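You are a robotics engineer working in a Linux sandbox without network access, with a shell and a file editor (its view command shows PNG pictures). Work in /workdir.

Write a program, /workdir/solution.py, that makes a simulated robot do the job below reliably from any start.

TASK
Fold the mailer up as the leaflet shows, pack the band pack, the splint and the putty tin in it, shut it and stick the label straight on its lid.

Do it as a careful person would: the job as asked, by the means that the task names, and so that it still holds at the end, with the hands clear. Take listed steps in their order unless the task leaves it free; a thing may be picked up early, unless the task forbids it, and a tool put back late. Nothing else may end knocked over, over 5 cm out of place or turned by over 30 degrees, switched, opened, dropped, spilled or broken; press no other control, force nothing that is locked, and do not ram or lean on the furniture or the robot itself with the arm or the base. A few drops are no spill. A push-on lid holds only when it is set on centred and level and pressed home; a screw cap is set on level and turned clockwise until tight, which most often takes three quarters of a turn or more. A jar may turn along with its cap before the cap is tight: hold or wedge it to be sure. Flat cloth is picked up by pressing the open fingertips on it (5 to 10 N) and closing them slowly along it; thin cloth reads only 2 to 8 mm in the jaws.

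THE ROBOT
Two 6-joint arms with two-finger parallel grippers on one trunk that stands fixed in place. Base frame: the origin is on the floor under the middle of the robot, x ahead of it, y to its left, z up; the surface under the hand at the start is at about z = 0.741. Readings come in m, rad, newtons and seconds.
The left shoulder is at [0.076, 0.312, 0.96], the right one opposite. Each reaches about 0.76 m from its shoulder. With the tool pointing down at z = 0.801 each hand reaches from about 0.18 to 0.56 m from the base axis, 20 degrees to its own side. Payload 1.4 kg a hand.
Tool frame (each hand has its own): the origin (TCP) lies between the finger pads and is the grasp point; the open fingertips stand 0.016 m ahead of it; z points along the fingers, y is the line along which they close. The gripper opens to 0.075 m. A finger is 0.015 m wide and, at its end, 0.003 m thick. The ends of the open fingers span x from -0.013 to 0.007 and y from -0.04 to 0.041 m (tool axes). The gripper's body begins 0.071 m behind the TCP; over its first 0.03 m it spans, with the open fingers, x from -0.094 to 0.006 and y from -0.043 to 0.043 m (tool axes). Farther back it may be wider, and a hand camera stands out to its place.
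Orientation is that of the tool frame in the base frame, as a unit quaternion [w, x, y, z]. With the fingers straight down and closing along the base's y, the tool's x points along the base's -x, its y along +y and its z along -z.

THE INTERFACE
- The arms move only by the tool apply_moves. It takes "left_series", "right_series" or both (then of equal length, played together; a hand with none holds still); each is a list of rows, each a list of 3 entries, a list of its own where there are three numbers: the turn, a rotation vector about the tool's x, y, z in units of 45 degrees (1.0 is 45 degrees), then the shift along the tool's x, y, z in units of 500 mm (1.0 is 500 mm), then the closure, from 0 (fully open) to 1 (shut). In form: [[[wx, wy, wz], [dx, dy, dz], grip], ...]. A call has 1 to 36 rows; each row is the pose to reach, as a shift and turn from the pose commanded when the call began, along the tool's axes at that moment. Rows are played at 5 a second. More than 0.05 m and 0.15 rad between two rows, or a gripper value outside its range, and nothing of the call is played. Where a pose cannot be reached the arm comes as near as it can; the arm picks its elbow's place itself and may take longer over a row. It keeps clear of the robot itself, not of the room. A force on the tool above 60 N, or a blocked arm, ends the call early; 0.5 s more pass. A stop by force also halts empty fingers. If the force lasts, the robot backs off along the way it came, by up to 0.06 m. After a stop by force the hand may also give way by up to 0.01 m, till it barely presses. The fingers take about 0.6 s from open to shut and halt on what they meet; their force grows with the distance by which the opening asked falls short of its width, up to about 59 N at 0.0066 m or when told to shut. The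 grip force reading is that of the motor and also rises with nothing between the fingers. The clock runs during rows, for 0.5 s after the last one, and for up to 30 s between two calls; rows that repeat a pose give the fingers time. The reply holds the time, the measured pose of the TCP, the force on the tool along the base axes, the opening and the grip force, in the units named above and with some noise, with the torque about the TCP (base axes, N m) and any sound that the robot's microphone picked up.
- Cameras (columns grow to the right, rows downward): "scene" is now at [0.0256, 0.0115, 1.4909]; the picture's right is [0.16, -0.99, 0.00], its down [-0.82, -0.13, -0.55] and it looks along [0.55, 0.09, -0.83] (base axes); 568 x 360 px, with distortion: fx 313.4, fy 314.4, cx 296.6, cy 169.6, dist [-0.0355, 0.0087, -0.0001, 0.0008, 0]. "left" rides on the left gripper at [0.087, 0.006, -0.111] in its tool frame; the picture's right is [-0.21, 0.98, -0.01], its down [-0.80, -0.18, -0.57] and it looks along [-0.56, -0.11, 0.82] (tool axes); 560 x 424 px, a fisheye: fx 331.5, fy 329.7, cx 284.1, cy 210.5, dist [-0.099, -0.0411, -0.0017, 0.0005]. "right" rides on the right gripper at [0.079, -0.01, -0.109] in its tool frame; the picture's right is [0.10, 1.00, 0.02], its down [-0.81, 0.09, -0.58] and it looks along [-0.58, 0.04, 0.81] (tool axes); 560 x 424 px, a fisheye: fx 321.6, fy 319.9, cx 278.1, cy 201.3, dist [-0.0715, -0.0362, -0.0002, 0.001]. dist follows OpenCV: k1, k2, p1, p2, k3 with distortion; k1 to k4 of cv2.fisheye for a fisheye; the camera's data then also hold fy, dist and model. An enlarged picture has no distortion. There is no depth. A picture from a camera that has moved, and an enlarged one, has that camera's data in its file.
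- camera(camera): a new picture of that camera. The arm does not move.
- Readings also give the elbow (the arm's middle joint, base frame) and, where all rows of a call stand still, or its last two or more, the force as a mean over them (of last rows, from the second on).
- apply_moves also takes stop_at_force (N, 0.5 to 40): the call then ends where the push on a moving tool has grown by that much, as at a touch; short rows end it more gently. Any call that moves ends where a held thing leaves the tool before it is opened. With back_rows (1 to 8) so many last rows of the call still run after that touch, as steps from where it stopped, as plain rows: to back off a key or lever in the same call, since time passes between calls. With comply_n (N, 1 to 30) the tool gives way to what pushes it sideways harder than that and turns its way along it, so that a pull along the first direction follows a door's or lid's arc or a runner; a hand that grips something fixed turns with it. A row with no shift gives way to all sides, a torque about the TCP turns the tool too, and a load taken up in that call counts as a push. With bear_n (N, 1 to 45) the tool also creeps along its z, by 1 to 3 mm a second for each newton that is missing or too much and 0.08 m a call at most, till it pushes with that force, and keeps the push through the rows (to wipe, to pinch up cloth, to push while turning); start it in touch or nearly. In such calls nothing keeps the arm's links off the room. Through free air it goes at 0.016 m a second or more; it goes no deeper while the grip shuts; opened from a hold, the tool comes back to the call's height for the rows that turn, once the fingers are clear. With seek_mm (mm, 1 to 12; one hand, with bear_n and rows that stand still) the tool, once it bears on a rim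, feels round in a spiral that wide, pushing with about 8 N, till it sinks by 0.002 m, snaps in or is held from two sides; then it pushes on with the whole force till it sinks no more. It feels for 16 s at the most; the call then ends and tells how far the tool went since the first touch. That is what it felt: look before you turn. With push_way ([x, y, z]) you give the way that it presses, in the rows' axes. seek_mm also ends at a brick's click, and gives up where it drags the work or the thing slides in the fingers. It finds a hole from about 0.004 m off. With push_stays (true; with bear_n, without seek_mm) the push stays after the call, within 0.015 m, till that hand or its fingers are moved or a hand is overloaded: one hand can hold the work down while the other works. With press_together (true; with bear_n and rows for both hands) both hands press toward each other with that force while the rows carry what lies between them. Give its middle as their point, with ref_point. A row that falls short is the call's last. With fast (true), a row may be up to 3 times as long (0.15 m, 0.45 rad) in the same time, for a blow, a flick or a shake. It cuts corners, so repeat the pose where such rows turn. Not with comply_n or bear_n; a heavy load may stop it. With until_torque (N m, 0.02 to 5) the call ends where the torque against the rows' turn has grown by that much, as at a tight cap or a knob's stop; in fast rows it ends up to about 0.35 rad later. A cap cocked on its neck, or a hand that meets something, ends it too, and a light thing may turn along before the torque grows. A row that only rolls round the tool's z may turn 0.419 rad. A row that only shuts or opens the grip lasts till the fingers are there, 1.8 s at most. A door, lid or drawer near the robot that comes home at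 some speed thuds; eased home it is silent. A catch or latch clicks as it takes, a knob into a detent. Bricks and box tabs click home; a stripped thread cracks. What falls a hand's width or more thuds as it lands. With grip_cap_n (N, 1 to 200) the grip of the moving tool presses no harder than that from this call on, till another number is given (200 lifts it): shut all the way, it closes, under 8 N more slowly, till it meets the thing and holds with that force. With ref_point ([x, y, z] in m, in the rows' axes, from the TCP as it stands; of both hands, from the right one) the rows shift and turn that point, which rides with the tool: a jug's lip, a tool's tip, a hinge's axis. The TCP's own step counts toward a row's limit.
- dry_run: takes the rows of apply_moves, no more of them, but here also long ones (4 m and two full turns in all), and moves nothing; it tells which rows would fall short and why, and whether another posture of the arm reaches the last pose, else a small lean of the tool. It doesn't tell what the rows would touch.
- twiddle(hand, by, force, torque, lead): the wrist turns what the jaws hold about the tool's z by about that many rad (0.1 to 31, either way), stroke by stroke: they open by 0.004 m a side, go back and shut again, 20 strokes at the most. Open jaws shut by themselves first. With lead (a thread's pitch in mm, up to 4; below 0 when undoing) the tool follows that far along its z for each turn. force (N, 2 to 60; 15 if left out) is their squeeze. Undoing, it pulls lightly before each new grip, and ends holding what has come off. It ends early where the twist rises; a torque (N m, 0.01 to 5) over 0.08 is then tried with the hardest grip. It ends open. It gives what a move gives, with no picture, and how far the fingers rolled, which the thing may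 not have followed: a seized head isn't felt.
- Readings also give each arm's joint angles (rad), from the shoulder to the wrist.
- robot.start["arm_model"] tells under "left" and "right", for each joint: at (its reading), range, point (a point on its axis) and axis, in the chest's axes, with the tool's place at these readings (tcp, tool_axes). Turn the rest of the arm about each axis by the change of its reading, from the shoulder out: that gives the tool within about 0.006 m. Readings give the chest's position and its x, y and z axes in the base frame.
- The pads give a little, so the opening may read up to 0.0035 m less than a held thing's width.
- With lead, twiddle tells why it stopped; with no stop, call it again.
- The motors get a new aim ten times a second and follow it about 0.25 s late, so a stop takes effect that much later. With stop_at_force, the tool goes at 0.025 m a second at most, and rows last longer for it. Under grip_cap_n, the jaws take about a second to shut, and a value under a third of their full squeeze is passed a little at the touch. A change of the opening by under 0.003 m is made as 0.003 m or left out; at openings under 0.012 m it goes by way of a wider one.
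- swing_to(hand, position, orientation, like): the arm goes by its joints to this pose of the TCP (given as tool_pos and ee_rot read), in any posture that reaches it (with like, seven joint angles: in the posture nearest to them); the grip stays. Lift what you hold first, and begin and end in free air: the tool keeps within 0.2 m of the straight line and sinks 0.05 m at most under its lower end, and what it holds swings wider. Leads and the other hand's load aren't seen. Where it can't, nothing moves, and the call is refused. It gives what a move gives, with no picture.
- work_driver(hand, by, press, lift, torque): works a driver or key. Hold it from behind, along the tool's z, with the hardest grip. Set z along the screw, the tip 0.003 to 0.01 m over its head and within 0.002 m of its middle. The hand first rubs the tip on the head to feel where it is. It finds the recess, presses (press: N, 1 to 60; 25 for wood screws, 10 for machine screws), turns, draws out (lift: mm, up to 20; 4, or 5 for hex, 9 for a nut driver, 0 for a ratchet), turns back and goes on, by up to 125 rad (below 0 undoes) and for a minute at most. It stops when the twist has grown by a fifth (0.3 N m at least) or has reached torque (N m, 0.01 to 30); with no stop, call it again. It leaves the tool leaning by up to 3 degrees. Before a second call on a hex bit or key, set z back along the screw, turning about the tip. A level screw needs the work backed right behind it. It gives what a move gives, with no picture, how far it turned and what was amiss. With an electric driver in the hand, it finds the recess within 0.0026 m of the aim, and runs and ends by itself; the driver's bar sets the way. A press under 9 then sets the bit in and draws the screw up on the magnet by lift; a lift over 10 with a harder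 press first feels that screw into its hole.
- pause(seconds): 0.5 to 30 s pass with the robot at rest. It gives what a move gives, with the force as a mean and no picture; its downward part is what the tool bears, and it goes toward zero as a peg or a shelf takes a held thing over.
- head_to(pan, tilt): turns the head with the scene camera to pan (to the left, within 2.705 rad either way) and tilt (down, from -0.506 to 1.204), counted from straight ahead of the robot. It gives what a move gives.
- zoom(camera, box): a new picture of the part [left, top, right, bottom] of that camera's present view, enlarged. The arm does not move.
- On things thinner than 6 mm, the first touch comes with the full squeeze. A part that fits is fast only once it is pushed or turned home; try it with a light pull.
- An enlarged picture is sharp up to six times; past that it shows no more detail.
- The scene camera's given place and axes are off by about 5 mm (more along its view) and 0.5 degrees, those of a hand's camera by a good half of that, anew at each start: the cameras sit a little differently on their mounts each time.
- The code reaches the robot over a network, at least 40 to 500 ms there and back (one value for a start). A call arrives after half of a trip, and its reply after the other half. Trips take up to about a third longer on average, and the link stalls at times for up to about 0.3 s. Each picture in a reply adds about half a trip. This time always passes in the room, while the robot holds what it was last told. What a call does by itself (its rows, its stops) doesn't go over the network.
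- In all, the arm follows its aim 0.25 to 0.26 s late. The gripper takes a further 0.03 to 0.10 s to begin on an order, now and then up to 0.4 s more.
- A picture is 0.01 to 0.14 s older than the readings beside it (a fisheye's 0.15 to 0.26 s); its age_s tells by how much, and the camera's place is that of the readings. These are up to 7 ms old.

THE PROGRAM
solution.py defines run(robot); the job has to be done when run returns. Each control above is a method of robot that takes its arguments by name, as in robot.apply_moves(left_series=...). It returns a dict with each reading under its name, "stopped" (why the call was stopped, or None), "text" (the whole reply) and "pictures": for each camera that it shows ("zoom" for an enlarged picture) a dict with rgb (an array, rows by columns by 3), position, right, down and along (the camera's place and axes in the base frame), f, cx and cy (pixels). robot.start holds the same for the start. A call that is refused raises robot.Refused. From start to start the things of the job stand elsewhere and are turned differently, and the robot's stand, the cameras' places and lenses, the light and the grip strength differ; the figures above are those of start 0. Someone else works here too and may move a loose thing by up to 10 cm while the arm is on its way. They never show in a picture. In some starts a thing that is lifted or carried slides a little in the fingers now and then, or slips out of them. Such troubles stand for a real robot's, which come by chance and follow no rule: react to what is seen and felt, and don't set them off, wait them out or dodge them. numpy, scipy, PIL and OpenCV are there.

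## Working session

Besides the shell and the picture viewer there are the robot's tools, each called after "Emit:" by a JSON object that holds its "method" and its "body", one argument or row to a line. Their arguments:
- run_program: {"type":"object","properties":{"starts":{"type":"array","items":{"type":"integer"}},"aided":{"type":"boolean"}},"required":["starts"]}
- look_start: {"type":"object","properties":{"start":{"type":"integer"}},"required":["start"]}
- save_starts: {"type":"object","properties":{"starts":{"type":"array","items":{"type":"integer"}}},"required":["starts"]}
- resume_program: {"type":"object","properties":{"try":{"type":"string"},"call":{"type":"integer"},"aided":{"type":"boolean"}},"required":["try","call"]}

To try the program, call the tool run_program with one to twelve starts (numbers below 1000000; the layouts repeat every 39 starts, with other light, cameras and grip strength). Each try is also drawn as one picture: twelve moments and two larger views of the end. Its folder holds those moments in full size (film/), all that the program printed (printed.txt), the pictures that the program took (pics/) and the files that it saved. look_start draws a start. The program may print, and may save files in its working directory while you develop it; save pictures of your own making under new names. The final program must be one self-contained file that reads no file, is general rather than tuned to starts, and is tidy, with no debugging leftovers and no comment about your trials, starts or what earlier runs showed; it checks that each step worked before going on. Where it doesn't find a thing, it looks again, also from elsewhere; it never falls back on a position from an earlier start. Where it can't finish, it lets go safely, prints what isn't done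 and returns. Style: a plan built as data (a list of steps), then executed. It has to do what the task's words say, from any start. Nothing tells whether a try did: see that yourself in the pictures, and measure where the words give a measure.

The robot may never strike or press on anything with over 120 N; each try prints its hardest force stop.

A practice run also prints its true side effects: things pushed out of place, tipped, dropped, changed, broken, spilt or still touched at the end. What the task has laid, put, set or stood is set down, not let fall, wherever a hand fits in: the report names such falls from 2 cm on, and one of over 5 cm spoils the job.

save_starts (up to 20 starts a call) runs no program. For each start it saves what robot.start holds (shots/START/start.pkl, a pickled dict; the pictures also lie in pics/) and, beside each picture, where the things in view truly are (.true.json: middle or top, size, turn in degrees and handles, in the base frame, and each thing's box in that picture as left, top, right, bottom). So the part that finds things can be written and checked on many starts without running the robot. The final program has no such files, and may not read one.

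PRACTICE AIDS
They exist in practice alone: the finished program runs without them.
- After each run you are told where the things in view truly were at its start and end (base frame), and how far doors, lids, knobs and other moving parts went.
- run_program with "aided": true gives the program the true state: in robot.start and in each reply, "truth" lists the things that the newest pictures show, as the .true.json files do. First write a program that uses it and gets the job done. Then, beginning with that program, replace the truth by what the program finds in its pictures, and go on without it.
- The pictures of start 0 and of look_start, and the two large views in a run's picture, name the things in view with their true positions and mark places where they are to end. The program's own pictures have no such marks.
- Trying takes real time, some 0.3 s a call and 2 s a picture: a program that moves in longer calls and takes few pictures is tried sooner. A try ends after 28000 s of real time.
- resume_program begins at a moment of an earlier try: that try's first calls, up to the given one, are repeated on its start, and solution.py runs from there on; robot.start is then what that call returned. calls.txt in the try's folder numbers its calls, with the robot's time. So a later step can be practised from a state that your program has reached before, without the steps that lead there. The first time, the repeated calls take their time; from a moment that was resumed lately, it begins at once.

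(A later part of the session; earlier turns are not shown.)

```bash
cd /workdir; cat src/look.py; sed -n '/^BENDS/,$p' src/sight.py
```

```text
# ---------------------------------------------------------------- looking

HEAD_POSES = ((0.05, 1.0), (0.5, 0.9), (-0.45, 0.9))


class Eyes:
    """The head camera, with what is known of the error in its given pose."""

    def __init__(self, rig):
        self.rig, self.correction, self.head, self.whole = rig, np.eye(4), None, None

    def corrected(self, reply, camera):
        view = View(reply["pictures"][camera])
        view.pose = view.given @ self.correction
        return view

    def turn(self, head):
        if head != self.head:
            self.head = head
            self.rig.note(self.rig.robot.head_to(pan=head[0], tilt=head[1]))
            self.rig.wait()
            self.overview()

    def overview(self):
        self.whole = self.corrected(self.rig.robot.camera(camera="scene"), "scene")
        return self.whole

    def close_up(self, point, half_width, half_height):
        """An enlarged view that shows so many metres round a point."""
        whole = self.whole
        half = np.minimum(whole.focal * (half_width, half_height) / apply(inverse(whole.pose), point)[2], whole.size / 2 - 1)
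        middle = np.clip(whole.project(point), half, whole.size - half)
        box = [int(v) for v in (*(middle - half), *(middle + half))]
        return self.corrected(self.rig.robot.zoom(camera="scene", box=box), "zoom")

    def search(self, what, find):
        """Calls find() with the head turned this way and that till it gives something."""
        for head in HEAD_POSES:
            self.turn(head)
            with contextlib.suppress(Trouble):
                if (found := find()) is not None:
                    return found
        raise Trouble(f"the {what} is not to be seen")


def find_blank(bench):
    """Finds the flat blank, and by its known shape the table's height and the head camera's tilt."""
    eyes = bench.eyes

    def find():
        eyes.correction = np.eye(4)
        fit = MailerFit(eyes.overview(), bench.mailer[2, 3])
        guess = fit.unpack(fit.locate(fit.state(bench.mailer, bench.angles), range(0, 360, 10)))[0]
        view = eyes.close_up(apply(guess, HUB), 0.33, 0.26)
        x, agree = fit_outline(view, greenness(view.rgb),
                               lambda x: apply(about(view.given[:3, 3], (-x[4], -x[5], 0)) @ level(*x[:4]), BLANK_OUTLINE),
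                               np.array([*guess[:3, 3], yaw_of(guess), 0, 0]), np.array([0.02, 0.02, 0.015, 0.05, 0.01, 0.01]),
                               (14, 8, 5, 3, 2))
        return (x, view) if agree[apply(level(*x[:4]), BLANK_OUTLINE[0])[:, 0] > IN_SIGHT].mean() > 0.7 else None

    x, view = eyes.search("mailer", find)
    bench.mailer = level(*x[:4])
    eyes.correction = inverse(view.given) @ about(view.given[:3, 3], (x[4], x[5], 0)) @ view.given
    eyes.whole.pose = eyes.whole.given @ eyes.correction
    bench.table_hue = table_hue(eyes.whole, x[2])
    bench.edge = near_edge(eyes.whole, x[2], bench.table_hue, x[:3])


def find_mailer(bench):
    """Measures the mailer's place and creases."""
    eyes, height = bench.eyes, bench.mailer[2, 3]
    middle, half = ((0, 0.025, 0.09), (0.25, 0.18)) if "right side" in bench.achieved else (HUB, (0.33, 0.26))
    guesses = [bench.seen] + [bench.angles] * (bench.angles != bench.seen)

    def find():
        mailer = bench.mailer
        for turns in ((-30, -15, 0, 15, 30), range(0, 360, 15)):
            fit = MailerFit(eyes.close_up(apply(mailer, middle), *half), height, bench.locked_creases())
            mailer, angles, cover = fit.track(mailer, guesses, turns)
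            if cover > 0.86:
                return mailer, angles
            whole = MailerFit(eyes.overview(), height)
            mailer = whole.unpack(whole.locate(whole.state(mailer, bench.seen), [0]))[0]
        return (mailer, angles) if cover > 0.75 else None

    mailer, bench.seen = eyes.search("mailer", find)
    bench.shift(mailer)
    bench.angles = dict(bench.seen)


def item_near(bench, name, spot):
    """Measures a thing if it shows in a close view of a spot; else gives None."""
    height = bench.mailer[2, 3]
    for _ in range(2):
        view = bench.eyes.close_up(spot, 0.13, 0.1)
        spot = next(spot_item(view, name, height), None)
        if spot is None:
            break
        if view.inside(view.project(spot), 100):
            on_card = panel_at(apply(inverse(bench.mailer), spot)) == 0
            if item := fit_item(view, name, spot, height + CARD * on_card, bench.table_hue):
                bench.put(name, item)
            return item
    return None


def find_item(bench, name):
    eyes, height = bench.eyes, bench.mailer[2, 3]

    def spots():
        if name in bench.items:
            yield bench.items[name].place[:3, 3]
        yield from spot_item(eyes.overview(), name, height)
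        for y in (0.33, -0.33):
            yield from spot_item(eyes.close_up(np.array([0.45, y, height]), 0.37, 0.3), name, height)

    eyes.search(name, lambda: next(filter(None, (item_near(bench, name, spot) for spot in spots())), None))


def glance_at_items(bench):
    for name in loose_items(bench):
        with contextlib.suppress(Trouble):
            find_item(bench, name)


def find_label(bench):
    def find():
        guess = spot_label(bench.eyes.overview(), bench.mailer[2, 3], bench.table_hue)
        return None if guess is None else fit_label(bench.eyes.close_up(guess[:3, 3], 0.12, 0.1), guess)

    bench.label = bench.eyes.search("label", find)
    bench.things["feeder"] = box_points(bench.label @ FEEDER_FOOT, FEEDER)


def survey(bench, attempt):
    """Finds all that is on the table."""
    bench.step_back()
    find_blank(bench)
    find_label(bench)
    for name in ITEMS:
        find_item(bench, name)
    bench.eyes.turn(HEAD_POSES[0])
    bench.things["leaflet"] = standing_things(bench.eyes.whole, bench.mailer[2, 3],
                                              [*bench.things.values(), *(apply(bench.mailer, panel[3]) for panel in PANELS.values())])
    bench.achieved.add("survey")


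def viewpoints(bench, hand, count):
    """Tool poses, as unlike as can be, from which a hand's camera sees the flat blank."""
    looks = TURNS @ bench.arms[hand].mount[:3, 2]
    turns, looks = TURNS[looks[:, 2] < -0.65], looks[looks[:, 2] < -0.65]
    T = pose(turns, apply(bench.mailer, HUB / 2) + 0.12 * looks / looks[:, 2:] + bench.random.normal(0, 0.025, looks.shape) * (1, 1, 0.5))
    q, reach = solve_arm(hand, T)
    usable = (reach > 0.12) & (T[:, 2, 2] < -0.45) & (bench.room(hand).clearance(T, 0) > 0.035)
    if usable.sum() < count:
        raise Trouble(f"the {hand} hand cannot get over the blank")
    T, q = T[usable], q[usable]
    chosen = [np.argmin(np.linalg.norm(q - solve_arm(hand, PARKED[hand])[0], axis=1))]
    while len(chosen) < count:
        chosen.append(np.argmax(np.linalg.norm(q[:, None] - q[chosen], axis=2).min(1)))
    return T[chosen[:1] + sorted(chosen[1:], key=lambda k: q[k, 5])]


def camera_over_blank(view, mailer):
    """The true pose of a hand's camera that sees the flat blank, or None."""
    teal, red, outline = tealness(view.rgb), view.rgb[..., 0], apply(mailer, BLANK_OUTLINE)
    table = greenness(view.rgb) < -0.1 * red - 3
    if table.mean() < 0.02:
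        return None
    fingers = cv2.erode(((teal < 0.3) & (red < 0.5 * np.median(red[table]))).astype(np.uint8), np.ones((5, 5)))
    hidden = np.where(cv2.dilate(fingers, np.ones((11, 11))) > 0, np.float32(np.nan), np.float32(0))
    flanks, teal = outline[0] + np.multiply.outer((-7, 7), outline[1] - outline[0]), teal + hidden
    turns = np.stack(np.meshgrid(*[np.linspace(-8, 8, 9) * DEG] * 3), -1).reshape(-1, 3)
    view.pose = max(view.pose @ pose(rot(turns)), key=lambda T: np.nansum(-np.diff(sample(teal, view.project(flanks, T)), axis=0)))
    place, agreeing = fit_camera(view, greenness(view.rgb) + hidden, outline, (0.04, 0.015), (24, 16, 10, 6, 4, 3))
    return place if agreeing > 110 else None


def calibrate(bench, attempt, hand):
    """Learns how a hand's true pose differs from the read one, from its camera's views of the flat blank."""
    arm, mailer, seen = bench.arms[hand], bench.mailer, []

    def misses(x):
        q, cameras = (np.array(part) for part in zip(*seen))
        errors = Arm.USUAL + x * Arm.SPREAD
        off = inverse(cameras @ inverse(arm.camera_mount(errors))) @ arm.true_at(q, gravity_torques(hand, q), errors)
        return np.concatenate([off[:, :3, 3].ravel() / 0.0008, rotvec(off[:, :3, :3]).ravel() / 0.004, x])

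    arm.errors = Arm.USUAL
    for T in viewpoints(bench, hand, 10):
        bench.travel(hand, T, 0)
        bench.rig.wait()
        view = View(bench.rig.robot.camera(camera=hand)["pictures"][hand])
        view.pose = arm.at @ arm.camera_mount()
        if (camera := camera_over_blank(view, mailer)) is not None:
            seen.append((solve_arm(hand, arm.read)[0], camera))
            fit = least_squares(misses, np.zeros(len(Arm.USUAL)), loss="soft_l1", f_scale=2)
            arm.errors = Arm.USUAL + fit.x * Arm.SPREAD
    bench.step_back()
    find_mailer(bench)
    if len(seen) >= 7 and np.percentile(np.abs(fit.fun), 85) < 2.5 + attempt and gap(mailer, bench.mailer)[0] < 2 * MM:
        bench.achieved.add(f"{hand} hand")
BENDS = {"back": (0, 112), "lid": (-12, 96), "front": (0, 115), "tuck": (-8, 135),
         **{f"{hand} {name}": span for hand in HANDS for name, span in (
             ("outer", (0, 92)), ("rolled", (0, 182)), ("front ear", (-16, 120)), ("back ear", (-16, 120)), ("wing", (-8, 135)))}}
BEND_INDEX = {name: 3 + k for k, name in enumerate(BENDS)}


def rolled(angles, hand):
    return angles[f"{hand} top"] + angles[f"{hand} inner"]


class MailerFit:
    """Finds the place and the creases with which the mailer looks as in a view."""

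    def __init__(self, view, height, locked=None):
        self.view, self.height, self.contrast, self.locked = view, height, greenness(view.rgb), locked or {}
        teal = tealness(view.rgb)
        parts = blobs(closed(teal > 0.5, 7), 1200)
        if not parts:
            raise Trouble("the mailer is not in sight")
        self.card = binary_fill_holes(parts[0])
        self.gain = cv2.resize(np.maximum(teal, 0.5 * self.card) - 0.4, None, fx=0.5, fy=0.5, interpolation=cv2.INTER_AREA)
        dx, dy = (cv2.Sobel(cv2.GaussianBlur(self.contrast, (0, 0), 0.7), -1, *order) for order in ((1, 0), (0, 1)))
        edges, heading = cv2.Canny(dx.astype(np.int16), dy.astype(np.int16), 18, 30, L2gradient=True) > 0, np.arctan2(-dy, -dx)
        self.from_edges = np.array([cv2.distanceTransform(
            (~(edges & (np.abs(wrap(heading - k * math.pi / 8)) < 0.5))).astype(np.uint8), cv2.DIST_L2, 3) for k in range(16)])

    @staticmethod
    def state(mailer, angles):
        angles = {**angles, **{f"{hand} rolled": rolled(angles, hand) for hand in HANDS}}
        return np.array([*mailer[:2, 3], yaw_of(mailer), *(angles[name] for name in BENDS)])

    def unpack(self, x):
        angles = {name: float(x[k]) for name, k in BEND_INDEX.items()}
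        for hand in HANDS:
            roll = angles.pop(f"{hand} rolled")
            angles[f"{hand} top"] = float(np.interp(roll, (0, 65, 110, 180), (0, 5, 36, 80)))
            angles[f"{hand} inner"] = roll - angles[f"{hand} top"]
        return level(x[0], x[1], self.height, x[2]), {**angles, **self.locked}

    def places(self, x):
        mailer, angles = self.unpack(x)
        return mailer @ np.array(list(folded(angles).values())[1:])

    def rims(self, places):
        """The rims of the faces that are turned to the camera, and points a little outside them."""
        eyes = apply(inverse(places), self.view.pose[:3, 3])[RIM_OWNERS]
        points = RIM + np.outer(np.sign(eyes[:, 2]), EZ) * CARD / 2
        T = places[RIM_OWNERS]
        return np.einsum("nij,knj->kni", T[:, :3, :3], [points, points + MM * RIM_OUTWARD]) + T[:, :3, 3]

    def silhouette(self, places):
        mask = np.zeros(self.gain.shape, np.uint8)
        for T, panel in zip(places, PANELS.values()):
            cv2.fillPoly(mask, [np.round(4 * self.view.project(apply(T, panel[3])) - 2).astype(np.int32)], 1, shift=3)
        return mask

    def showing(self, places, mask):
        """For each point of the rims: its pixel, the way across the rim there, and how clearly it ought to show."""
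        back, rims = inverse(places), self.rims(places)
        eyes, points = apply(back, self.view.pose[:3, 3]), apply(back, rims[0])
        rays = unit(eyes[:, None] - points)
        ahead = (CARD / 2 - points[..., 2]) / (rays[..., 2] + 1e-9)
        hides = (panel_at(points + rays * ahead[..., None]) == np.arange(len(places))[:, None]) & (ahead > 4 * MM)
        own = rays[RIM_OWNERS, np.arange(len(RIM))]
        pixels, beyond = self.view.project(rims)
        lengthwise = self.view.project(rims[0] + np.cross(rims[1] - rims[0], places[RIM_OWNERS, :3, 2])) - pixels
        across = unit(lengthwise[:, ::-1] * (1, -1))
        across *= np.sign(np.sum(across * (beyond - pixels), 1))[:, None]
        stands_out = sample(mask, (pixels + 5 * across)[None] / 2)[0] == 0
        cut_shows = RIM_CUT & (np.sum(own * RIM_OUTWARD, 1) > 0.3)
        clear = ~hides.any(0) & (stands_out | cut_shows) & self.view.inside(pixels) & (np.abs(own[:, 2]) > 0.02)
        length = np.linalg.norm(lengthwise, axis=1)
        return pixels, across, clear * length / length.max()

    def weights(self, x):
        places = self.places(x)
        return self.showing(places, self.silhouette(places))[2]

    def covering(self, x):
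        return np.sum(self.gain, where=self.silhouette(self.places(x)) > 0)

    def score(self, x, blur=2.0):
        places = self.places(x)
        mask = self.silhouette(places)
        pixels, across, weights = self.showing(places, mask)
        columns, rows = np.clip(pixels.round().astype(int), 0, self.view.size - 1).T
        away = self.from_edges[np.round(np.arctan2(across[:, 1], across[:, 0]) * 8 / math.pi).astype(int) % 16, rows, columns]
        return weights @ (np.exp(-(away / blur) ** 2) - 0.4) + 0.2 * np.sum(self.gain, where=mask > 0)

    def refine(self, x, reaches=(7, 4, 2.5), give=4.0):
        """The nearest good fit, and the panels of it whose rims are not where they should show."""
        x, agree = fit_outline(self.view, self.contrast, lambda x: self.rims(self.places(x)), x,
                               np.array([0.01, 0.01, 0.06] + [give] * len(BENDS)), reaches, lambda x: 0.3 * self.weights(x))
        x[3:] = np.clip(x[3:], *np.transpose(list(BENDS.values())))
        weights = self.weights(x)
        missing, due = np.bincount(RIM_OWNERS, weights * ~agree), np.bincount(RIM_OWNERS, weights)
        return x, [name for name, a, b in zip(PANELS, missing, due) if a > 1.5 + 0.25 * b]

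    def locate(self, x, turns):
        """Shifts and turns the mailer as it is till it covers the card in the picture."""
        def centred(x):
            middles = [self.view.on_plane(np.argwhere(mask).mean(0)[::-1] * scale, self.height) if mask.any() else 0
                       for mask, scale in ((self.card[::2, ::2], 2), (self.silhouette(self.places(x)), 2))]
            return x + np.pad((middles[0] - middles[1])[:2], (0, len(x) - 2))

        ways = np.eye(len(x))[:3]
        x = max([x] + [centred(centred(x + ways[2] * turn * DEG)) for turn in turns], key=self.covering)
        for step in (8, 4, 4, 2, 2):
            for way in ways * np.array([[MM], [MM], [0.4 * DEG]]):
                x = max((x + k * step * way for k in (0, -1, 1)), key=self.covering)
        return x

    def scan(self, x, names, step):
        """The best state with any angle of a crease, or of a side wall's two: it stays rolled up only when upright."""
        index = [BEND_INDEX[name] for name in names]
        grid = np.stack(np.meshgrid(*(np.arange(*BENDS[name], step) for name in names)), -1).reshape(-1, len(names))
        grid = grid[(grid[:, -1] < 135) | (grid[:, 0] > 78)]
        states = np.tile(x, (len(grid), 1))
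        states[:, index] = grid
        return max([x, *states], key=lambda y: self.score(y, 1.5 + step / 4) - np.interp(np.abs(y - x).sum(), (0, 15, 25, 60), (0, 1.5, 1.5, 6)))

    def track(self, mailer, guesses, turns):
        """From where the mailer was and what its creases may be to what they are; and how well that covers the card."""
        x, doubtful = max((self.refine(self.locate(self.state(mailer, angles), turns)) for angles in guesses),
                          key=lambda fit: self.score(fit[0]))
        doubtful += [name for name in PANELS if np.ptp([angles.get(name, 0) for angles in guesses]) > 3]
        for _ in range(3):
            y, doubtful = x, set(doubtful) - set(self.locked)
            if {"back", "lid"} & doubtful:
                y = self.scan(y if self.locked.get("left outer") else self.scan(y, ["back"], 1.5), ["lid"], 2)
            for name in BENDS:
                hand = name.split()[0]
                if name.endswith("outer") and set(side_panels(hand)[:3]) & doubtful:
                    y = self.scan(y, [name, f"{hand} rolled"], 7.5)
                elif name in doubtful and name not in ("back", "lid"):
                    y = self.scan(y, [name], 2.5)
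            if y is x:
                break
            y, doubtful = self.refine(y)
            if self.score(y) < self.score(x) + 0.5:
                break
            x = y
        mask = self.silhouette(self.places(x)) > 0
        mask[mask] = self.view.on_plane(2 * np.argwhere(mask)[:, ::-1], self.height)[:, 0] > IN_SIGHT
        card = cv2.resize(self.card.astype(np.uint8), mask.shape[::-1]) > 0
        return *self.unpack(x), np.sum(mask & card) / np.sum(mask | card)
```

```bash
cd /workdir; for s in 40 42; do echo == $s; sed -n '/STEP.*shut the lid/,$p' runs/120_start$s/log.txt | cut -c1-220 | head -24; grep "ITEM" runs/120_start$s/log.txt | tail -3| cut -c1-200; done; grep -l "lid_lowering\|lowering" runs/*/solution.py | head -30 | tr '\n' ' '; python3 - <<'E'
import json,glob
f=sorted(glob.glob('shots/0/pics/*scene.true.json'))[0]
d=json.load(open(f))
for t in (d if isinstance(d,list) else d.get('things',d)):
    if any(k in t['name'] for k in('lid','tuck')) or t['name']=='mailer': print(json.dumps(t)[:600])
E
```

```text
== 40
STEP [1629s #679] shut the lid (0) cpu 120
   MOVED mailer [1646s] [-6 1 0] 2 
   [1646s] 11/11 lag[2 -1 5]: l tip[-27 -58 52] z[-0 2 -9] F[-2 -2 8] o61  lid=91
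  SEEN [1657s] [422 5 737] -86 err[4 -4] -0.5 c[96] 1s | F=89 B=91 lid=92 tuck=84 Lw=92 Rw=92
  SEEN [1657s] [421 5 737] -86 err[3 -4] -0.5 c[95] 0s | lid=90 tuck=92
STEP [1657s #687] stick the label on (0) cpu 125
  LABEL [665 -362 812] -105 err[2 -3] 0.0 dz-1.1
   hanging [440 -2 866] -87.0 43
   [1741s] 44/44 lag[1 2 0]: r tip[-24 -27 84] z[-3 2 -8] F[2 -4 -1] o0 l tip[-76 -25 61] z[5 2 -7] F[0 -0 5] o0  Rt=88 Ri=91 tuck=98
END [1751s #716] real 2791 cpu 128
PRINT Done.
  ITEM band pack [425 55 740] 10 err[5 -4] 0.5 size[77 46 18] [80 47 18] tilt 0 in [-51 1 3] 97
  ITEM splint [436 -52 740] 5 err[4 -4] 0.6 size[65 39 17] [65 39 19] tilt 0 in [56 7 3] 92
  ITEM putty tin [432 -1 740] -3 err[2 -3] -42.2 size[54 54 20] [56 56 19] tilt 0 in [5 6 3] 84
== 42
STEP [1641s #722] shut the lid (0) cpu 132
   MOVED mailer [1658s] [-11 0 0] 2 
   MOVED band pack [1658s] [-9 0 0] 1 
   MOVED splint [1658s] [-11 1 0] 1 
   MOVED putty tin [1658s] [-10 1 0] 2 
   [1658s] 11/11 lag[3 3 2]: l tip[-28 -63 54] z[-0 2 -9] F[-3 -6 10] o61  lid=91 Lt=91 Li=88
  SEEN [1670s] [428 19 748] -88 err[2 -8] -0.7 c[95] 1s | F=89 B=90 lid=92 tuck=84 Lw=92 Rw=92
  SEEN [1670s] [428 19 748] -88 err[2 -8] -0.7 c[94] 1s | F=89 B=90 lid=92 tuck=84 Lw=92 Rw=92
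STEP [1670s #730] shut the lid (1) cpu 138
   MOVED band pack [1684s] [4 -2 0] 3 
   MOVED splint [1684s] [-1 1 0] 3 
   MOVED putty tin [1684s] [2 0 0] 3 
   [1684s] 11/11 lag[3 6 3]: l tip[-28 -64 54] z[-0 2 -9] F[-1 -2 10] o61  tuck=97 Lt=91 Li=88
   MOVED mailer [1692s] [4 -1 0] 0 
   MOVED band pack [1692s] [4 -1 0] -1 
   MOVED splint [1692s] [4 0 0] 0 
   MOVED putty tin [1692s] [4 -1 0] -1 
  SEEN [1696s] [433 18 748] -85 err[1 -8] -0.2 c[95] 1s | F=89 B=90 lid=92 tuck=84 Lw=92 Rw=92
  SEEN [1696s] [433 18 748] -85 err[1 -8] -0.2 c[95] 1s | F=89 B=90 lid=93 tuck=83 Lw=71(!91) Rw=68
STEP [1696s #738] fold the left wing (1) cpu 143
   not at [433 18 748] -85 left hand has no room at stop 6 of its stroke 
   not at [410 40 748] -90 left hand has no room at stop 6 of its stroke 
   not at [397 -5 748] -90 left hand has no room at stop 6 of its stroke 
   not at [391 40 748] -94 left hand has no room at stop 6 of its stroke 
  ITEM band pack [422 -23 751] 1 err[2 -8] -0.3 size[80 48 18] [84 50 18] tilt 0 in [54 5 3] 90
  ITEM splint [417 85 751] 0 err[0 -8] -1.0 size[71 42 18] [71 43 17] tilt 0 in [-54 1 3] 89
  ITEM putty tin [431 24 751] 49 err[0 -8] 19.0 size[54 54 20] [56 56 19] tilt 0 in [-3 5 3] 137
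runs/093_start12/solution.py runs/094_start12/solution.py runs/095_start12/solution.py runs/096_start12/solution.py runs/097_start12/solution.py runs/098_start12/solution.py runs/098_start25/solution.py runs/099_start0/solution.py runs/099_start12/solution.py runs/100_start0/solution.py runs/100_start12/solution.py runs/101_start0/solution.py runs/101_start12/solution.py runs/102_start12/solution.py runs/103_start12/solution.py runs/104_start12/solution.py runs/105_start12/solution.py runs/106_start12/solution.py runs/107_start12/solution.py runs/108_start0/solution.py runs/108_start12/solution.py runs/108_start25/solution.py runs/109_start0/solution.py runs/109_start10/solution.py runs/109_start13/solution.py runs/109_start18/solution.py runs/109_start2/solution.py runs/109_start22/solution.py runs/109_start25/solution.py runs/109_start27/solution.py {"name": "mailer", "centre": [0.407, -0.007, 0.742], "size": [0.206, 0.123, 0.003], "yaw": -87.0, "tilt": 0, "foot_top_z": [0.741, 0.744], "box": [289, 185, 370, 235]}
{"name": "mailer right lid wing", "centre": [0.598, -0.112, 0.742], "handles": [[0.612, -0.134, 0.742]], "moves": "turns", "axis": [-1.0, -0.05, 0.0], "pivot": [0.594, -0.089, 0.742], "now": 0.0, "shut_open": [90.0, 0.0]}
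```

```bash
cd /workdir; for r in 096_start12 097_start12 098_start25 099_start0 100_start0 101_start0 108_start25 108_start0; do echo == $r; cat runs/$r/log.txt runs/$r/printed.txt 2>/dev/null | grep -i "lid" | tail -7 | cut -c1-210; done
```

```text
== 096_start12
[954s]   1/1 lag[-0 5 4]: r tip[179 214 71] F[-0 -0 -2] o30  M[411, 40, 736] -90 t0 | B=91 F=89 Lbe~90 Lfe~90 Li=99 Lo~90 Lt=81 Lw=102 Rbe~90 Rfe~90 Ri=100 Ro=90 Rt=79 Rw=101 lid=90 tuck=98
[961s]   1/1 lag[0 -0 5]: r tip[179 220 83] F[-3 12 -7] o0  M[411, 40, 736] -90 t0 | B=91 F=89 Lbe~90 Lfe~90 Li=99 Lo=90 Lt=81 Lw~102 Rbe~90 Rfe~90 Ri=100 Ro=90 Rt=79 Rw~101 lid=90 tuck=98
[962s]   1/1 lag[2 5 15]: r tip[178 219 86] F[-1 11 -9] o0  M[411, 40, 736] -90 t0 | B=91 F=89 Lbe~90 Lfe~90 Li=99 Lo=90 Lt=81 Lw~102 Rbe~90 Rfe~90 Ri=100 Ro=90 Rt=79 Rw~101 lid=90 tuck=98
[964s]   1/1 lag[3 9 25]: r tip[179 220 89] F[-2 11 -10] o0  M[411, 40, 736] -90 t0 | B=91 F=89 Lbe~90 Lfe~90 Li=99 Lo=90 Lt=81 Lw~102 Rbe~90 Rfe~90 Ri=100 Ro=90 Rt=79 Rw~101 lid=90 tuck=98
[967s]   1/1 lag[-5 34 81]: r tip[187 194 93] F[1 2 -8] o0  M[411, 40, 736] -90 t0 | B=91 F=89 Lbe~90 Lfe~90 Li=99 Lo=90 Lt=81 Lw~102 Rbe~90 Rfe~90 Ri=100 Ro=90 Rt=79 Rw~101 lid=90 tuck=98
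== 097_start12
== 098_start25
== 099_start0
== 100_start0
== 101_start0
== 108_start25
   MOVED [49s] [-31 4 0] 20.0 ['run', 'slide', 'play', 'move', 'play']
   MOVED [54s] [-31 -7 0] 33.0 ['run', 'slide', 'play', 'move', 'play']
LOOK slid [61s] M[385, 75, 742] -67 t0 | 
   MOVED [75s] [22 -20 0] -18.0 ['run', 'slide', 'play', 'move', 'play']
LOOK slid [80s] M[407, 55, 742] -85 t0 | 
== 108_start0
   MOVED [85s] [-6 85 0] 23.0 ['run', 'slide', 'play', 'move', 'play']
LOOK slid [92s] M[401, 78, 742] -64 t0 | 
   MOVED [105s] [2 -6 0] -10.0 ['run', 'slide', 'play', 'move', 'play']
LOOK slid [111s] M[403, 72, 742] -74 t0 | 
```

```bash
cd /workdir; ls runs/120_start42/pics | awk -F_ '$1>722 && $1<740' | grep png | tr '\n' ' '; ls runs/120_start40/pics | awk -F_ '$1>679' | grep png| tr '\n' ' '; python3 tools/pic.py 120_start42:730,738 120_start40:687,716 cols=2 scale=0.8
```

```text
730_zoom.png 689_zoom.png 700_zoom.png 710_zoom.png 727_zoom.png 743_zoom.png 749_zoom.png 750_zoom.png 752_zoom.png 753_scene.png 754_zoom.png 757_right.png 767_right.png 768_zoom.png 782_zoom.png 
```

```bash
cd /workdir; cat tools/pic.py; ls runs/120_start42/pics | grep png | awk -F_ '$1>770' | tr '\n' ' '; for r in 093 094 095; do echo == $r; ls runs/${r}_start12; cat runs/${r}_start12/printed.txt | grep -o "^\[[0-9]*s\].\{0,70\}\|lid[=~][0-9]* tuck[=~][0-9]*" | paste - - | tail -22; done; grep -il "click" runs/09[345]*/calls.txt
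```

```text
"""python3 tools/pic.py RUN:CALL[,CALL] ... [cols=3 scale=.8 crop=l,t,r,b] -> tmp/m.png ; last zoom at or before the call"""
import sys,glob,cv2,numpy as np
def zoomfile(run,call):
    d='/workdir/runs/'+run;C=[int(l.split()[0]) for l in open(d+'/calls.txt') if l.split()[-1]=='zoom'];F=sorted(glob.glob(d+'/pics/*zoom.png'),key=lambda f:int(f.split('/')[-1].split('_')[0]))
    C=C[len(C)-len(F):];return F[max(k for k,c in enumerate(C) if c<=call)]
if __name__=='__main__':
    o=dict(cols='3',scale='.8',crop='');o.update(a.split('=') for a in sys.argv[1:] if '=' in a);ims=[]
    for a in sys.argv[1:]:
        if ':' in a:
            r,cs=a.split(':')
            for c in cs.split(','):
                im=cv2.imread(zoomfile(r,int(c)));im=cv2.resize(im,(568,360))
                if o['crop']: l,t,R,b=map(int,o['crop'].split(','));im=im[t:b,l:R]
                im=cv2.resize(im,None,fx=float(o['scale']),fy=float(o['scale']),interpolation=cv2.INTER_AREA);cv2.putText(im,r.split('start')[1]+'#'+c,(3,12),0,.4,(0,255,255));ims.append(im)
    c=min(int(o['cols']),len(ims));ims+=[ims[0]*0]*(-len(ims)%c);cv2.imwrite('/workdir/tmp/m.png',np.vstack([np.hstack(ims[i:i+c]) for i in range(0,len(ims),c)]))
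786_zoom.png 793_zoom.png 794_zoom.png 795_zoom.png 801_zoom.png 802_zoom.png 803_zoom.png 804_zoom.png 805_zoom.png 806_zoom.png 807_zoom.png == 093
calls.txt
film
film.png
log.txt
pics
printed.txt
solution.py
== 094
calls.txt
film
film.png
log.txt
pics
printed.txt
solution.py
== 095
calls.txt
film
film.png
log.txt
pics
printed.txt
solution.py
```

```bash
cd /workdir; for r in 093 094 095; do echo == $r; cat runs/${r}_start12/log.txt | sed -E 's/M\[.*\| .*(F[=~][0-9]+) .*(Lw[=~][0-9]+).*(lid[=~].*)/\1 \2 \3/' | grep lid | tail -16 | cut -c1-150; done
```

```text
== 093
[913s]   5/11 lag[2 2 -7]: l tip[-27 -8 148] F[1 -0 7] o27  F=90 Lw=102 lid=32 tuck=115
   MOVED [915s] [5 0 0] 0.0 ['run', 'shut_lid', 'play', 'move', 'play']
[915s]   6/11 lag[2 1 -2]: l tip[-27 -20 125] F[-3 -1 3] o27  F=90 Lw=102 lid=47 tuck=115
   MOVED [917s] [7 0 0] 1.0 ['run', 'shut_lid', 'play', 'move', 'play']
[917s]   7/11 lag[0 -1 -0]: l tip[-25 -28 105] F[0 1 2] o30  F=90 Lw=102 lid=61 tuck=109
[918s]   8/11 lag[-1 -6 -5]: l tip[-24 -29 89] F[0 -0 3] o30  F=90 Lw=102 lid=70 tuck=107
   MOVED [920s] [-11 3 0] 1.0 ['run', 'shut_lid', 'play', 'move', 'play']
[920s]   9/11 lag[1 5 3]: l tip[-26 -54 71] F[2 2 2] o61  F=90 Lw=102 lid=76 tuck=101
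[921s]   10/11 lag[2 7 6]: l tip[-27 -62 59] F[0 -0 2] o61  F=90 Lw=102 lid=86 tuck=99
[922s]   11/11 lag[3 8 6]: l tip[-28 -65 54] F[-2 -3 7] o61  F=89 Lw=102 lid=91 tuck=99
  waited [61.4, 0.0] F=89 Lw=102 lid=91 tuck=99
[928s]   1/2 lag[0 0 -1]: l tip[-25 -57 61] F[0 -0 -2] o61  F=89 Lw=102 lid=90 tuck=98
[929s]   2/2 lag[1 1 0]: l tip[-26 -58 109] F[0 -1 -0] o61  F=89 Lw=102 lid=90 tuck=98
LOOK shut [933s] F~89 Lw=102 lid~90 tuck~100
  waited [0.0, 0.0] F~89 Lw=102 lid~90 tuck~100
LOOK later [944s] F~89 Lw=102 lid~90 tuck~100
== 094
== 095
```

View /workdir/tmp/m.png

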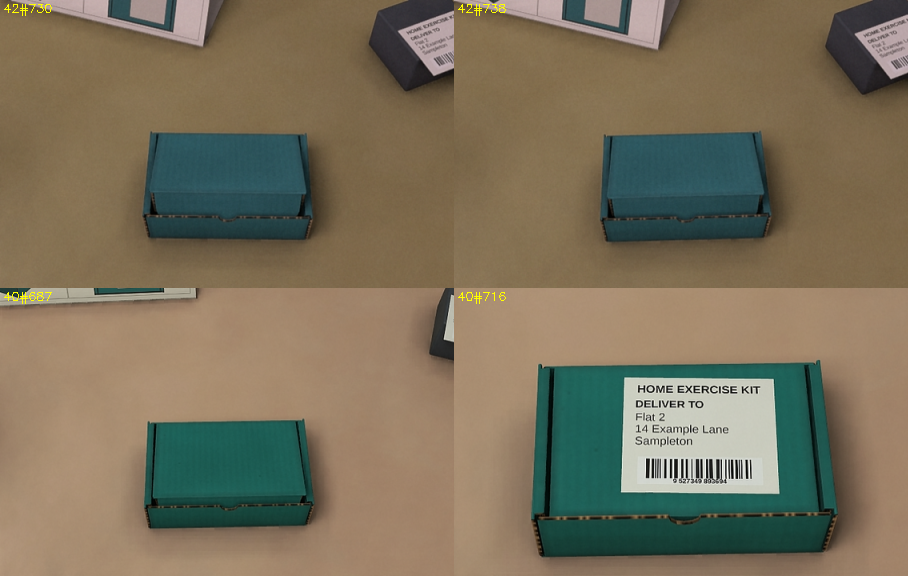

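```bash
cd /workdir; cat src/slide.py src/pack.py; grep -n -A12 "^def leaning\|^def eased" src/*.py | cut -d- -f3- | cut -c1-170
```

```text
# ---------------------------------------------------------------- putting the mailer where the hands can work

@dataclass
class Stand:
    """Where the mailer should lie for a step. Spots are (x, y, radius) in its frame, in mm."""

    ahead: float = None  # of the robot; with none, the mailer stays where it is
    bare: tuple = ()  # spots where the fingers need the bare table
    hidden: tuple = ()  # spots where nothing to be packed should be left
    rehearsed: bool = True


def carried_along(bench, stop, frames):
    """The same stop with the mailer at each of these poses."""
    return [replace(stop, poses=step @ stop.poses, without=tuple(PANELS)[1:])
            for step in inverse(bench.mailer) @ frames]


def plan_dragging(bench, frames):
    """A stroke that takes the mailer by its handle along a way, as far as one hand can go with it."""
    handle = handle_of(bench)
    for count in sorted({min(len(frames), most) for most in (99, 9, 6, 4, 3, 2)}, reverse=True):
        for hand in nearer_hands(frames[count // 2] @ pose(None, PANELS[handle][3].mean(0))):
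            with contextlib.suppress(Trouble):
                return bench.plan(hand, [by_handle(hand, handle, bench.angles, taking=True),
                                         *carried_along(bench, by_handle(hand, handle, bench.angles), frames[1:count])])
    raise Trouble(f"no hand can draw the mailer by its {handle}")


def drag(bench, frames):
    stroke = plan_dragging(bench, frames)
    with bench.pinch(stroke) as rest:
        bench.play(rest)
        bench.home_in(stroke.hand, stroke.poses[-1], 3 * MM)
        bench.shift(frames[len(rest.stops)])


def outline_of(bench):
    places = folded(bench.angles)
    return np.vstack([apply(places[name], along_outline(panel[3], 0.03)[0]) for name, panel in PANELS.items()])


def from_fixtures(bench):
    return distances(bench.things["feeder"], bench.things["leaflet"])


def best_place(bench, stand, action, content):
    """The pose of the mailer nearest to a stand's at which an action can be planned; content favours the present one."""
    here = np.array([*bench.mailer[:2, 3], yaw_of(bench.mailer)])
    scales = np.array([0.025, 0.06, 8 * DEG])
    wanted = np.array([stand.ahead, 0.04, -90 * DEG]) + scales * bench.whim[0] * (1.5, 1, 0.5)
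    offsets = np.stack(np.meshgrid(np.arange(-3, 6, 0.25), np.arange(-2, 4.5, 0.25), np.arange(-3, 3.1, 0.5)), -1).reshape(-1, 3)
    offsets = np.vstack([wrap(here - wanted) / scales, offsets])
    x, y, yaw = (wanted + offsets * scales).T
    places = level(x, y, bench.mailer[2, 3], yaw)
    far = from_fixtures(bench)
    spare = np.minimum(far[cells(apply(places, outline_of(bench)))].min(1) - 0.005,
                       bench.inland(apply(places, PANELS["floor"][3])).min(1))
    for spot in np.array(stand.bare) * MM:
        points = apply(places, spot * (1, 1, 0))
        spare = np.minimum.reduce([spare, far[cells(points)] - spot[2], bench.inland(points) - 0.012])
    costs = np.where((spare > 0.008) & (x > 0.305), np.sum(offsets ** 2, 1) + np.maximum(0, 0.022 - spare) / 0.002, np.inf)
    costs[0] = np.sum(offsets[0] ** 2) if spare[0] > 0 else np.inf
    ranks = np.sqrt(costs)
    ranks[0] -= content
    for _ in range(30):
        k = np.argmin(ranks)
        if np.isfinite(ranks[k]) and (not stand.rehearsed or bench.rehearse(action, places[k])):
            return places[k] if k else bench.mailer
        ranks[np.linalg.norm(offsets - offsets[k], axis=1) < 0.9] = np.inf
    raise Trouble("there is no place for the mailer where the hands have room")


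def frames_through(bench, stations, counts):
    """Poses of the mailer along stations (x and y of its hub, its yaw), with so many steps between each two."""
    legs = [stations[..., k, None, :] + np.diff(stations, axis=-2)[..., k, None, :] * np.arange(1, count + 1)[:, None] / count
            for k, count in enumerate(counts) if count]
    x, y, yaw = np.moveaxis(np.concatenate([stations[..., :1, :], *legs], -2), -1, 0)
    return level(x, y, bench.mailer[2, 3], yaw) @ pose(None, -HUB)


def within_reach(bench, frames):
    """Whether a hand could hold the mailer's handle at these poses, with its wrist clear of the trunk."""
    found = np.zeros(frames.shape[:-2], bool)
    for hand in HANDS:
        for grasp in by_handle(hand, handle_of(bench), bench.angles).poses[3::7]:
            T = frames @ grasp
            found |= (solve_arm(hand, T)[1] > 0.1) & (T[..., 0, 3] - 0.2 * T[..., 0, 2] > 0.23)
    return found


def way_to(bench, goal):
    """Poses that take the mailer to a goal on the table, clear of the fixtures and past few loose things."""
    start, end = (np.append(apply(T, HUB)[:2], yaw_of(T)) for T in (bench.mailer, goal))
    turns = [turn for turn in wrap(end[2] - start[2]) + np.array([0, -2, 2]) * math.pi if abs(turn) < 1.5 * math.pi]
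    vias = [start[:2], end[:2], *GRID[75:145:7, 160:280:8, :2].reshape(-1, 2)]
    stations = np.array([[start, (*via, start[2] + a * turn), (*via, start[2] + b * turn), (*end[:2], start[2] + turn)]
                         for turn in turns for via in vias for a, b in ((1, 1), (0, 1), (0.5, 0.5), (0, 0))])
    legs = np.linalg.norm(np.diff(stations, axis=1) * (1, 1, 0.17), axis=2)
    frames = frames_through(bench, stations, (6, 10, 6))
    swept = cells(apply(frames.reshape(-1, 4, 4), outline_of(bench)).reshape(len(frames), -1, 3))
    gaps = from_fixtures(bench)[swept].min(1)
    costs = legs.sum(1) + 0.01 * (legs > 0).sum(1) + 20 * np.maximum(0, min(0.025, gaps.max()) - gaps)
    costs += 20 * np.maximum(0, 0.09 - bench.inland(stations).min(1))
    costs += 2 * (1 - within_reach(bench, frames[:, 1::2]).mean(1))
    costs += sum(0.1 * (distances(bench.things[name])[swept].min(1) < 0.012) for name in loose_items(bench))
    k = np.argmin(costs)
    return frames_through(bench, stations[k], np.ceil(legs[k] / 0.04 - 0.01).astype(int))


def spot_points(place, spots, scale=1.0):
    rings = np.vstack([share * rim_of((2, 2, 0), True)[0][::4] for share in (0.3, 0.65, 1)])
    return [apply(place, ((x, y, 0) + scale * radius * rings) * MM) for x, y, radius in spots]


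def hindering(bench, action):
    """The fewest loose things without which an action can be planned."""
    loose = loose_items(bench)
    choices = (names for count in range(len(loose) + 1) for names in combinations(loose, count))
    return next((names for names in choices if bench.rehearse(action, bench.mailer, set(loose) - set(names))), ())


def bring_to(bench, attempt, stand, action):
    """Moves the mailer to the best place for an action, after taking loose things out of its way."""
    if bench.angles != bench.seen:
        find_mailer(bench)
    for round_ in range(14):
        glance_at_items(bench)
        goal = best_place(bench, stand, action, 1.2 + 0.1 * round_) if stand.ahead else bench.mailer
        frames = [goal] if goal is bench.mailer else way_to(bench, goal)
        needed = spot_points(frames[-1], stand.bare, 0.6 + 0.25 * attempt) + spot_points(frames[-1], stand.hidden)
        if len(frames) > 1:
            needed += [apply(blend(A, B, np.array([0.5, 1])), outline_of(bench)).reshape(-1, 3) for A, B in zip(frames, frames[1:])]
        from_needed, from_card = distances(*needed), distances(apply(bench.mailer, outline_of(bench)))
        in_the_way = [name for name in loose_items(bench) if from_needed[cells(bench.things[name])].min()
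                      < min(0.012, from_card[cells(bench.things[name])].min())]
        if stand.rehearsed and len(frames) == 1:
            in_the_way += hindering(bench, action)
        if in_the_way:
            set_aside(bench, min(in_the_way, key=lambda name: bench.items[name].place[0, 3]), frames[-1], needed)
        elif len(frames) > 1:
            drag(bench, frames)
        else:
            return
        bench.step_back()
        find_mailer(bench)


# ---------------------------------------------------------------- packing

GRIP_TILTS = np.arange(-24, 57, 8)


def turned(place, *degrees):
    return place @ pose(rot(np.outer(degrees, EZ) * DEG))


def gripping(name, places, opening, high=0, **more):
    """A stop with the fingers across a thing's width, for some places (mailer's frame); the first is liked best."""
    turns = rot(np.outer((0, 180), EZ) * DEG)[:, None] @ rot(np.outer(GRIP_TILTS, -EY) * DEG) @ axes(-EZ, -EX)
    poses = (places[:, None] @ touch((0, 0, 4), EZ, turns=turns.reshape(-1, 3, 3)).poses).reshape(-1, 4, 4)
    tilts = np.resize(GRIP_TILTS, len(poses))
    costs = ((tilts - 20) / 60) ** 2 + 0.4 * (np.arange(len(poses)) >= 2 * len(GRIP_TILTS))
    return Stop(pose(None, high * MM * EZ) @ poses, costs, closure=closure_for(opening), grasps=1e3 * tilts,
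                **{"without": (name,), **more})


def carrying(bench, name, places, spare, high):
    """Stops that lift a thing so high, set it down at one of the places and let go by so many mm."""
    item = bench.items[name]
    here = turned(inverse(bench.mailer) @ item.place, *(range(0, 180, 15) if name == TIN else (0, -8, 8)))
    width = item.size[1] / MM
    wide, loose = min(75, width + 28), min(75, width + spare)
    return [gripping(name, here, wide, 60), gripping(name, here, wide), gripping(name, here, width, high),
            gripping(name, places, width, high, swing=170), gripping(name, places, width, 24),
            gripping(name, places, width, speed=0.03, without=tuple(ITEMS)), gripping(name, places, loose, without=tuple(ITEMS)),
            gripping(name, places, loose, 24, speed=0.04), gripping(name, places, loose, 85)]


def hooking(bench, name, hand):
    """Stops that draw the nearer end of a far thing toward the shoulder, which turns it lengthwise to the arm."""
    item = bench.items[name]
    here, toward = inverse(bench.mailer) @ item.place, unit(apply(inverse(item.place), ARM_BASE[hand]) * (1, 1, 0))
    way = toward if name == TIN else unit(toward + np.sign(toward) * EY)
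    start = -0.05 * way if name == TIN else np.sign(toward) * (item.size * (0.3, -0.5, 0) - 0.024 * EY) - 0.006 * toward
    return [touch(apply(here, start + way * pull * MM) / MM + high * EZ, EZ, near(2, -EZ, 70), without=(name,), speed=0.05)
            for pull, high in ((0, 45), (0, 5), (45, 5), (85, 5), (75, 45))]


def seats(bench, name):
    """Where a thing may lie in the box: the cartons at its ends, clear of the wings, and the tin between them.

    A carton goes in with its outer edge raised, which keeps the thick part of the finger off the side wall.
    """
    edges = {}
    for other, item in bench.items.items():
        if other not in (name, TIN) and other in bench.achieved:
            x = (inverse(bench.mailer) @ item.place)[0, 3]
            edges[np.sign(x)] = x - np.sign(x) * item.size[1] / 2
    if name == TIN:
        return [turned(level((edges.get(-1, -0.03) + edges.get(1, 0.03)) / 2, 0.008, CARD, 0), 90, 75, 105)]
    width = bench.items[name].size[1]
    return [about((s * (0.078 - width), 0, CARD), -s * 14 * DEG * EY) @ turned(level(s * (0.078 - width / 2), 0.005, CARD, 0), 90)
            for s in (1, -1) if s not in edges]


def is_inside(bench, name):
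    x, y, _ = (inverse(bench.mailer) @ bench.items[name].place)[:3, 3]
    return abs(x) < 0.08 and abs(y) < 0.04


def loose_items(bench):
    return [name for name in ITEMS if name not in bench.achieved]


def free_spots(bench, name, mailer, needed):
    """Places in easy reach where a thing is out of the way of the work on a mailer at this pose."""
    place = bench.items[name].place
    shoulder = ARM_BASE[nearer_hands(place)[0]]
    taken = [cloud for other, cloud in bench.things.items() if other != name]
    taken += [apply(bench.mailer @ T, PANEL_POINTS[panel]) for panel, T in folded(bench.angles).items() if panel]
    room, reach = distances(*taken, *needed), np.linalg.norm((GRID - shoulder)[..., :2], axis=2)
    from_work = distances(box_points(mailer @ pose(None, HUB), (0.56, 0.4, 0.01)))
    liking = np.minimum(room, 0.11) + 0.5 * np.minimum(from_work, 0.12) - 0.3 * np.abs(reach - 0.36)
    liking -= 0.05 * np.linalg.norm((GRID - place[:3, 3])[..., :2], axis=2)
    liking[(room < 0.06) | (bench.inland(GRID) < 0.07) | (GRID[..., 0] < 0.28) | (np.abs(GRID[..., 1]) > 0.55)] = -np.inf
    for _ in range(3):
        spot = GRID.reshape(-1, 3)[liking.argmax()]
        if np.isfinite(liking.max()):
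            yield turned(inverse(bench.mailer) @ level(*spot[:2], bench.mailer[2, 3], 0), 0, -30, 30, -60, 60, 90)
        liking[np.linalg.norm(GRID - spot, axis=2) < 0.06] = -np.inf


def nearer_hands(place):
    return HANDS if place[1, 3] > 0 else HANDS[::-1]


def plan_carrying(bench, name, choices, spare, high):
    for hand in nearer_hands(bench.items[name].place):
        with contextlib.suppress(Trouble):
            return bench.plan(hand, *(carrying(bench, name, places, spare, high) for places in choices))
    return None


def carry(bench, name, stroke):
    """Plays a carrying stroke, feeling by the jaws' opening whether the thing is still between them."""
    hand, rig, arm, item = stroke.hand, bench.rig, bench.arms[stroke.hand], bench.items[name]

    def feel():
        if abs(arm.opening - item.size[1]) > 9 * MM:
            raise Trouble(f"the {name} is not between the fingers")

    held = Stroke(hand, [replace(stop, closure=1) for stop in stroke.stops], stroke.poses)
    bench.play(bench.begin(stroke)[:1])
    bench.home_in(hand, stroke.poses[1], 1.5 * MM)
    if np.linalg.norm(bench.short_of(stroke[:2])) > 7 * MM:
        raise Trouble(f"the fingers do not get down beside the {name}")
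    rig.grip(hand, 1, grip_cap_n=5)
    feel()
    bench.play(held[2:3])
    feel()
    arm.load = 0.04
    del bench.things[name]
    bench.play(bench.begin(held[3:5]))
    bench.put(name, replace(item, place=stroke.poses[5] @ inverse(stroke.poses[1]) @ item.place))
    feel()
    bench.home_in(hand, stroke.poses[4])
    stroke.poses[5:] = pose(None, apply(arm.aim, TIP) - apply(stroke.poses[4], TIP)) @ stroke.poses[5:]
    bench.play(held[5:6])
    rig.grip(hand, stroke.stops[6].closure, grip_cap_n=200)
    arm.load = 0.0
    bench.play(stroke[7:])


def hook(bench, name):
    hand = nearer_hands(bench.items[name].place)[0]
    bench.play(bench.begin(bench.plan(hand, hooking(bench, name, hand))))


def set_aside(bench, name, mailer, needed=()):
    """Lays a thing on a free spot; if it is out of the hands' reach, draws it nearer."""
    for places in free_spots(bench, name, mailer, needed):
        if stroke := plan_carrying(bench, name, [places], 28, 40):
            return carry(bench, name, stroke)
    return hook(bench, name)


def pack(bench, attempt, name):
    if not is_inside(bench, name):
        stroke = plan_carrying(bench, name, seats(bench, name), 7, 92)
        if not stroke:
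            return set_aside(bench, name, bench.mailer)
        carry(bench, name, stroke)
        bench.step_back()
        find_mailer(bench)
        find_item(bench, name)
    if is_inside(bench, name):
        bench.achieved.add(name)
    return None
src/fold.py:55:def eased(stops):
    """The same stops backwards, with the push fading out."""
    return [replace(stop, force=np.array(stop.force) * share)
            for stop, share in zip(stops[::-1], np.linspace(0.7, 0, len(stops)))]


def back_lifting(ear, angles):
    """Stops that lift one end of the mailer by its ear, bend that flat again and turn the back wall up by it."""
    s, far, now = side_of(ear), OTHER[ear.split()[0]], angles["back"]

    def stop(tilt, angle, *bends):
        then = {**angles, **side_angles(far, 0, tilt), "back": angle, "lying": f"{far} inner"}
        return astride(ear, s * 134, 90, then, bends, 90 + s * np.arange(75, 101, 5), closure=closure_for(0 if tilt else 44))


    """Orientations whose fingers close across a crease and lean outward from it, with their costs."""
    crease, tilts = np.cross(out, EZ), np.tile(np.arange(-56, 57, 8), 2)
    turns = (rot(-crease * lean * DEG) @ rot(np.outer(tilts, out) * DEG)
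             @ np.repeat([axes(-EZ, crease), axes(-EZ, -crease)], len(tilts) // 2, 0))
    return (np.vstack([rot(EZ * skew * DEG) @ turns for skew in skews]),
            np.concatenate([(tilts / 45) ** 2 + abs(skew) / 30 for skew in skews]))


def rearing(panel, edge, out, way, back, lean, length, depth):
    """Stops that put a leaning finger under the raised edge of a panel and take it through a list of creases.

    back: the creases on the way back, as the card follows the finger. length: of the crease; depth: of the finger, in mm.
```

```bash
cd /workdir; grep -h -A5 "^def hues\|^def sample" src/*.py; cat tools/fsn.py | head -40; python3 - <<'E'
import pickle,glob
for f in sorted(glob.glob('runs/1[12]*/bads.pkl')):
    B=pickle.load(open(f,'rb'))
    L=[(b['call'],round(b['guesses'][-1]['lid']),b['truth'].get('lid')) for b in B if b['guesses'][-1]['lid']>30]
    if L: print(f,L[:8])
E
ls tools
```

```text
def sample(image, pixels):
    """Values of an image at a grid of fractional pixels."""
    pixels = np.asarray(pixels, np.float32)
    return cv2.remap(image, pixels[..., 0], pixels[..., 1], cv2.INTER_LINEAR, borderMode=cv2.BORDER_REPLICATE)


--
def hues(rgb):
    """Red over green, green over blue and brightness, as logarithms."""
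    return np.log(rgb + 6) @ np.array([(1, 0, 1 / 3), (-1, 1, 1 / 3), (0, -1, 1 / 3)], np.float32)


def table_hue(view, height):
import sys;sys.path.insert(0,'tools')
from top import *
from solution import *
from builtins import print
def fsnap(st,what,k=0):
    L=[l for l in open(f'/workdir/tmp/f{st}/log.txt') if l.startswith('STEP')];i=[j for j,l in enumerate(L) if what in l][k]
    s=pickle.load(open(f'/workdir/tmp/f{st}/snaps.pkl','rb'))[i];b=bench(st);vars(b).update(s['bench']);b.items={n:Item(**i) for n,i in b.items.items()};return b
if __name__=='__main__':
  S.log=lambda *a:'why z' in str(a[0]) and print(*a)
  for st,what,act in ((13,'stand the back',raise_back),(23,'stand the back',raise_back),(36,'stand the back',raise_back),(12,'tuck',fold_tuck)):
    b=fsnap(st,what,-1 if st==12 else 0);print(st,pstr(b.mailer))
    try: act(b,0)
    except Trouble as e: print(e)
def rsnap(run,what,k=0):
    L=[l for l in open(f'/workdir/runs/{run}/log.txt') if l.startswith('STEP')];i=[j for j,l in enumerate(L) if what in l][k]
    s=pickle.load(open(f'/workdir/runs/{run}/snaps.pkl','rb'))[i];b=bench(int(run.split('start')[1])%39);vars(b).update(s['bench']);b.items={n:Item(**i) for n,i in b.items.items()}
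    for h,a in b.arms.items(): a.errors,a.mount=s['arms'][h]
    return b
runs/120_start40/bads.pkl [(685, 90, None), (687, 90, None)]
runs/120_start42/bads.pkl [(728, 90, None), (730, 50, None), (736, 90, None), (738, 50, None), (739, 93, None), (740, 92, None), (741, 92, None), (742, 92, None)]
runs/120_start52/bads.pkl [(853, 90, None), (855, 90, None)]
runs/120_start62/bads.pkl [(807, 90, None), (809, 50, None), (810, 92, None), (811, 92, None), (812, 92, None), (813, 93, None)]
runs/120_start77/bads.pkl [(729, 90, None), (731, 50, None), (732, 53, None), (733, 94, None), (734, 96, None), (735, 96, None), (736, 96, None)]
cal1.py
cal2.py
cal3.py
cal4.py
diag.py
dry.py
dryan.py
dryan2.py
dryan3.py
dryan4.py
ed.py
edges.pkl
fake.py
feas.py
fsn.py
geo.py
kin0.py
lag.py
lay.py
layouts.py
looks.py
mont.py
peeks.py
pic.py
rect0.py
res.py
sil.py
stubs.py
sum.py
surv.py
top.py
top2.py
trk.py
v1.py
```

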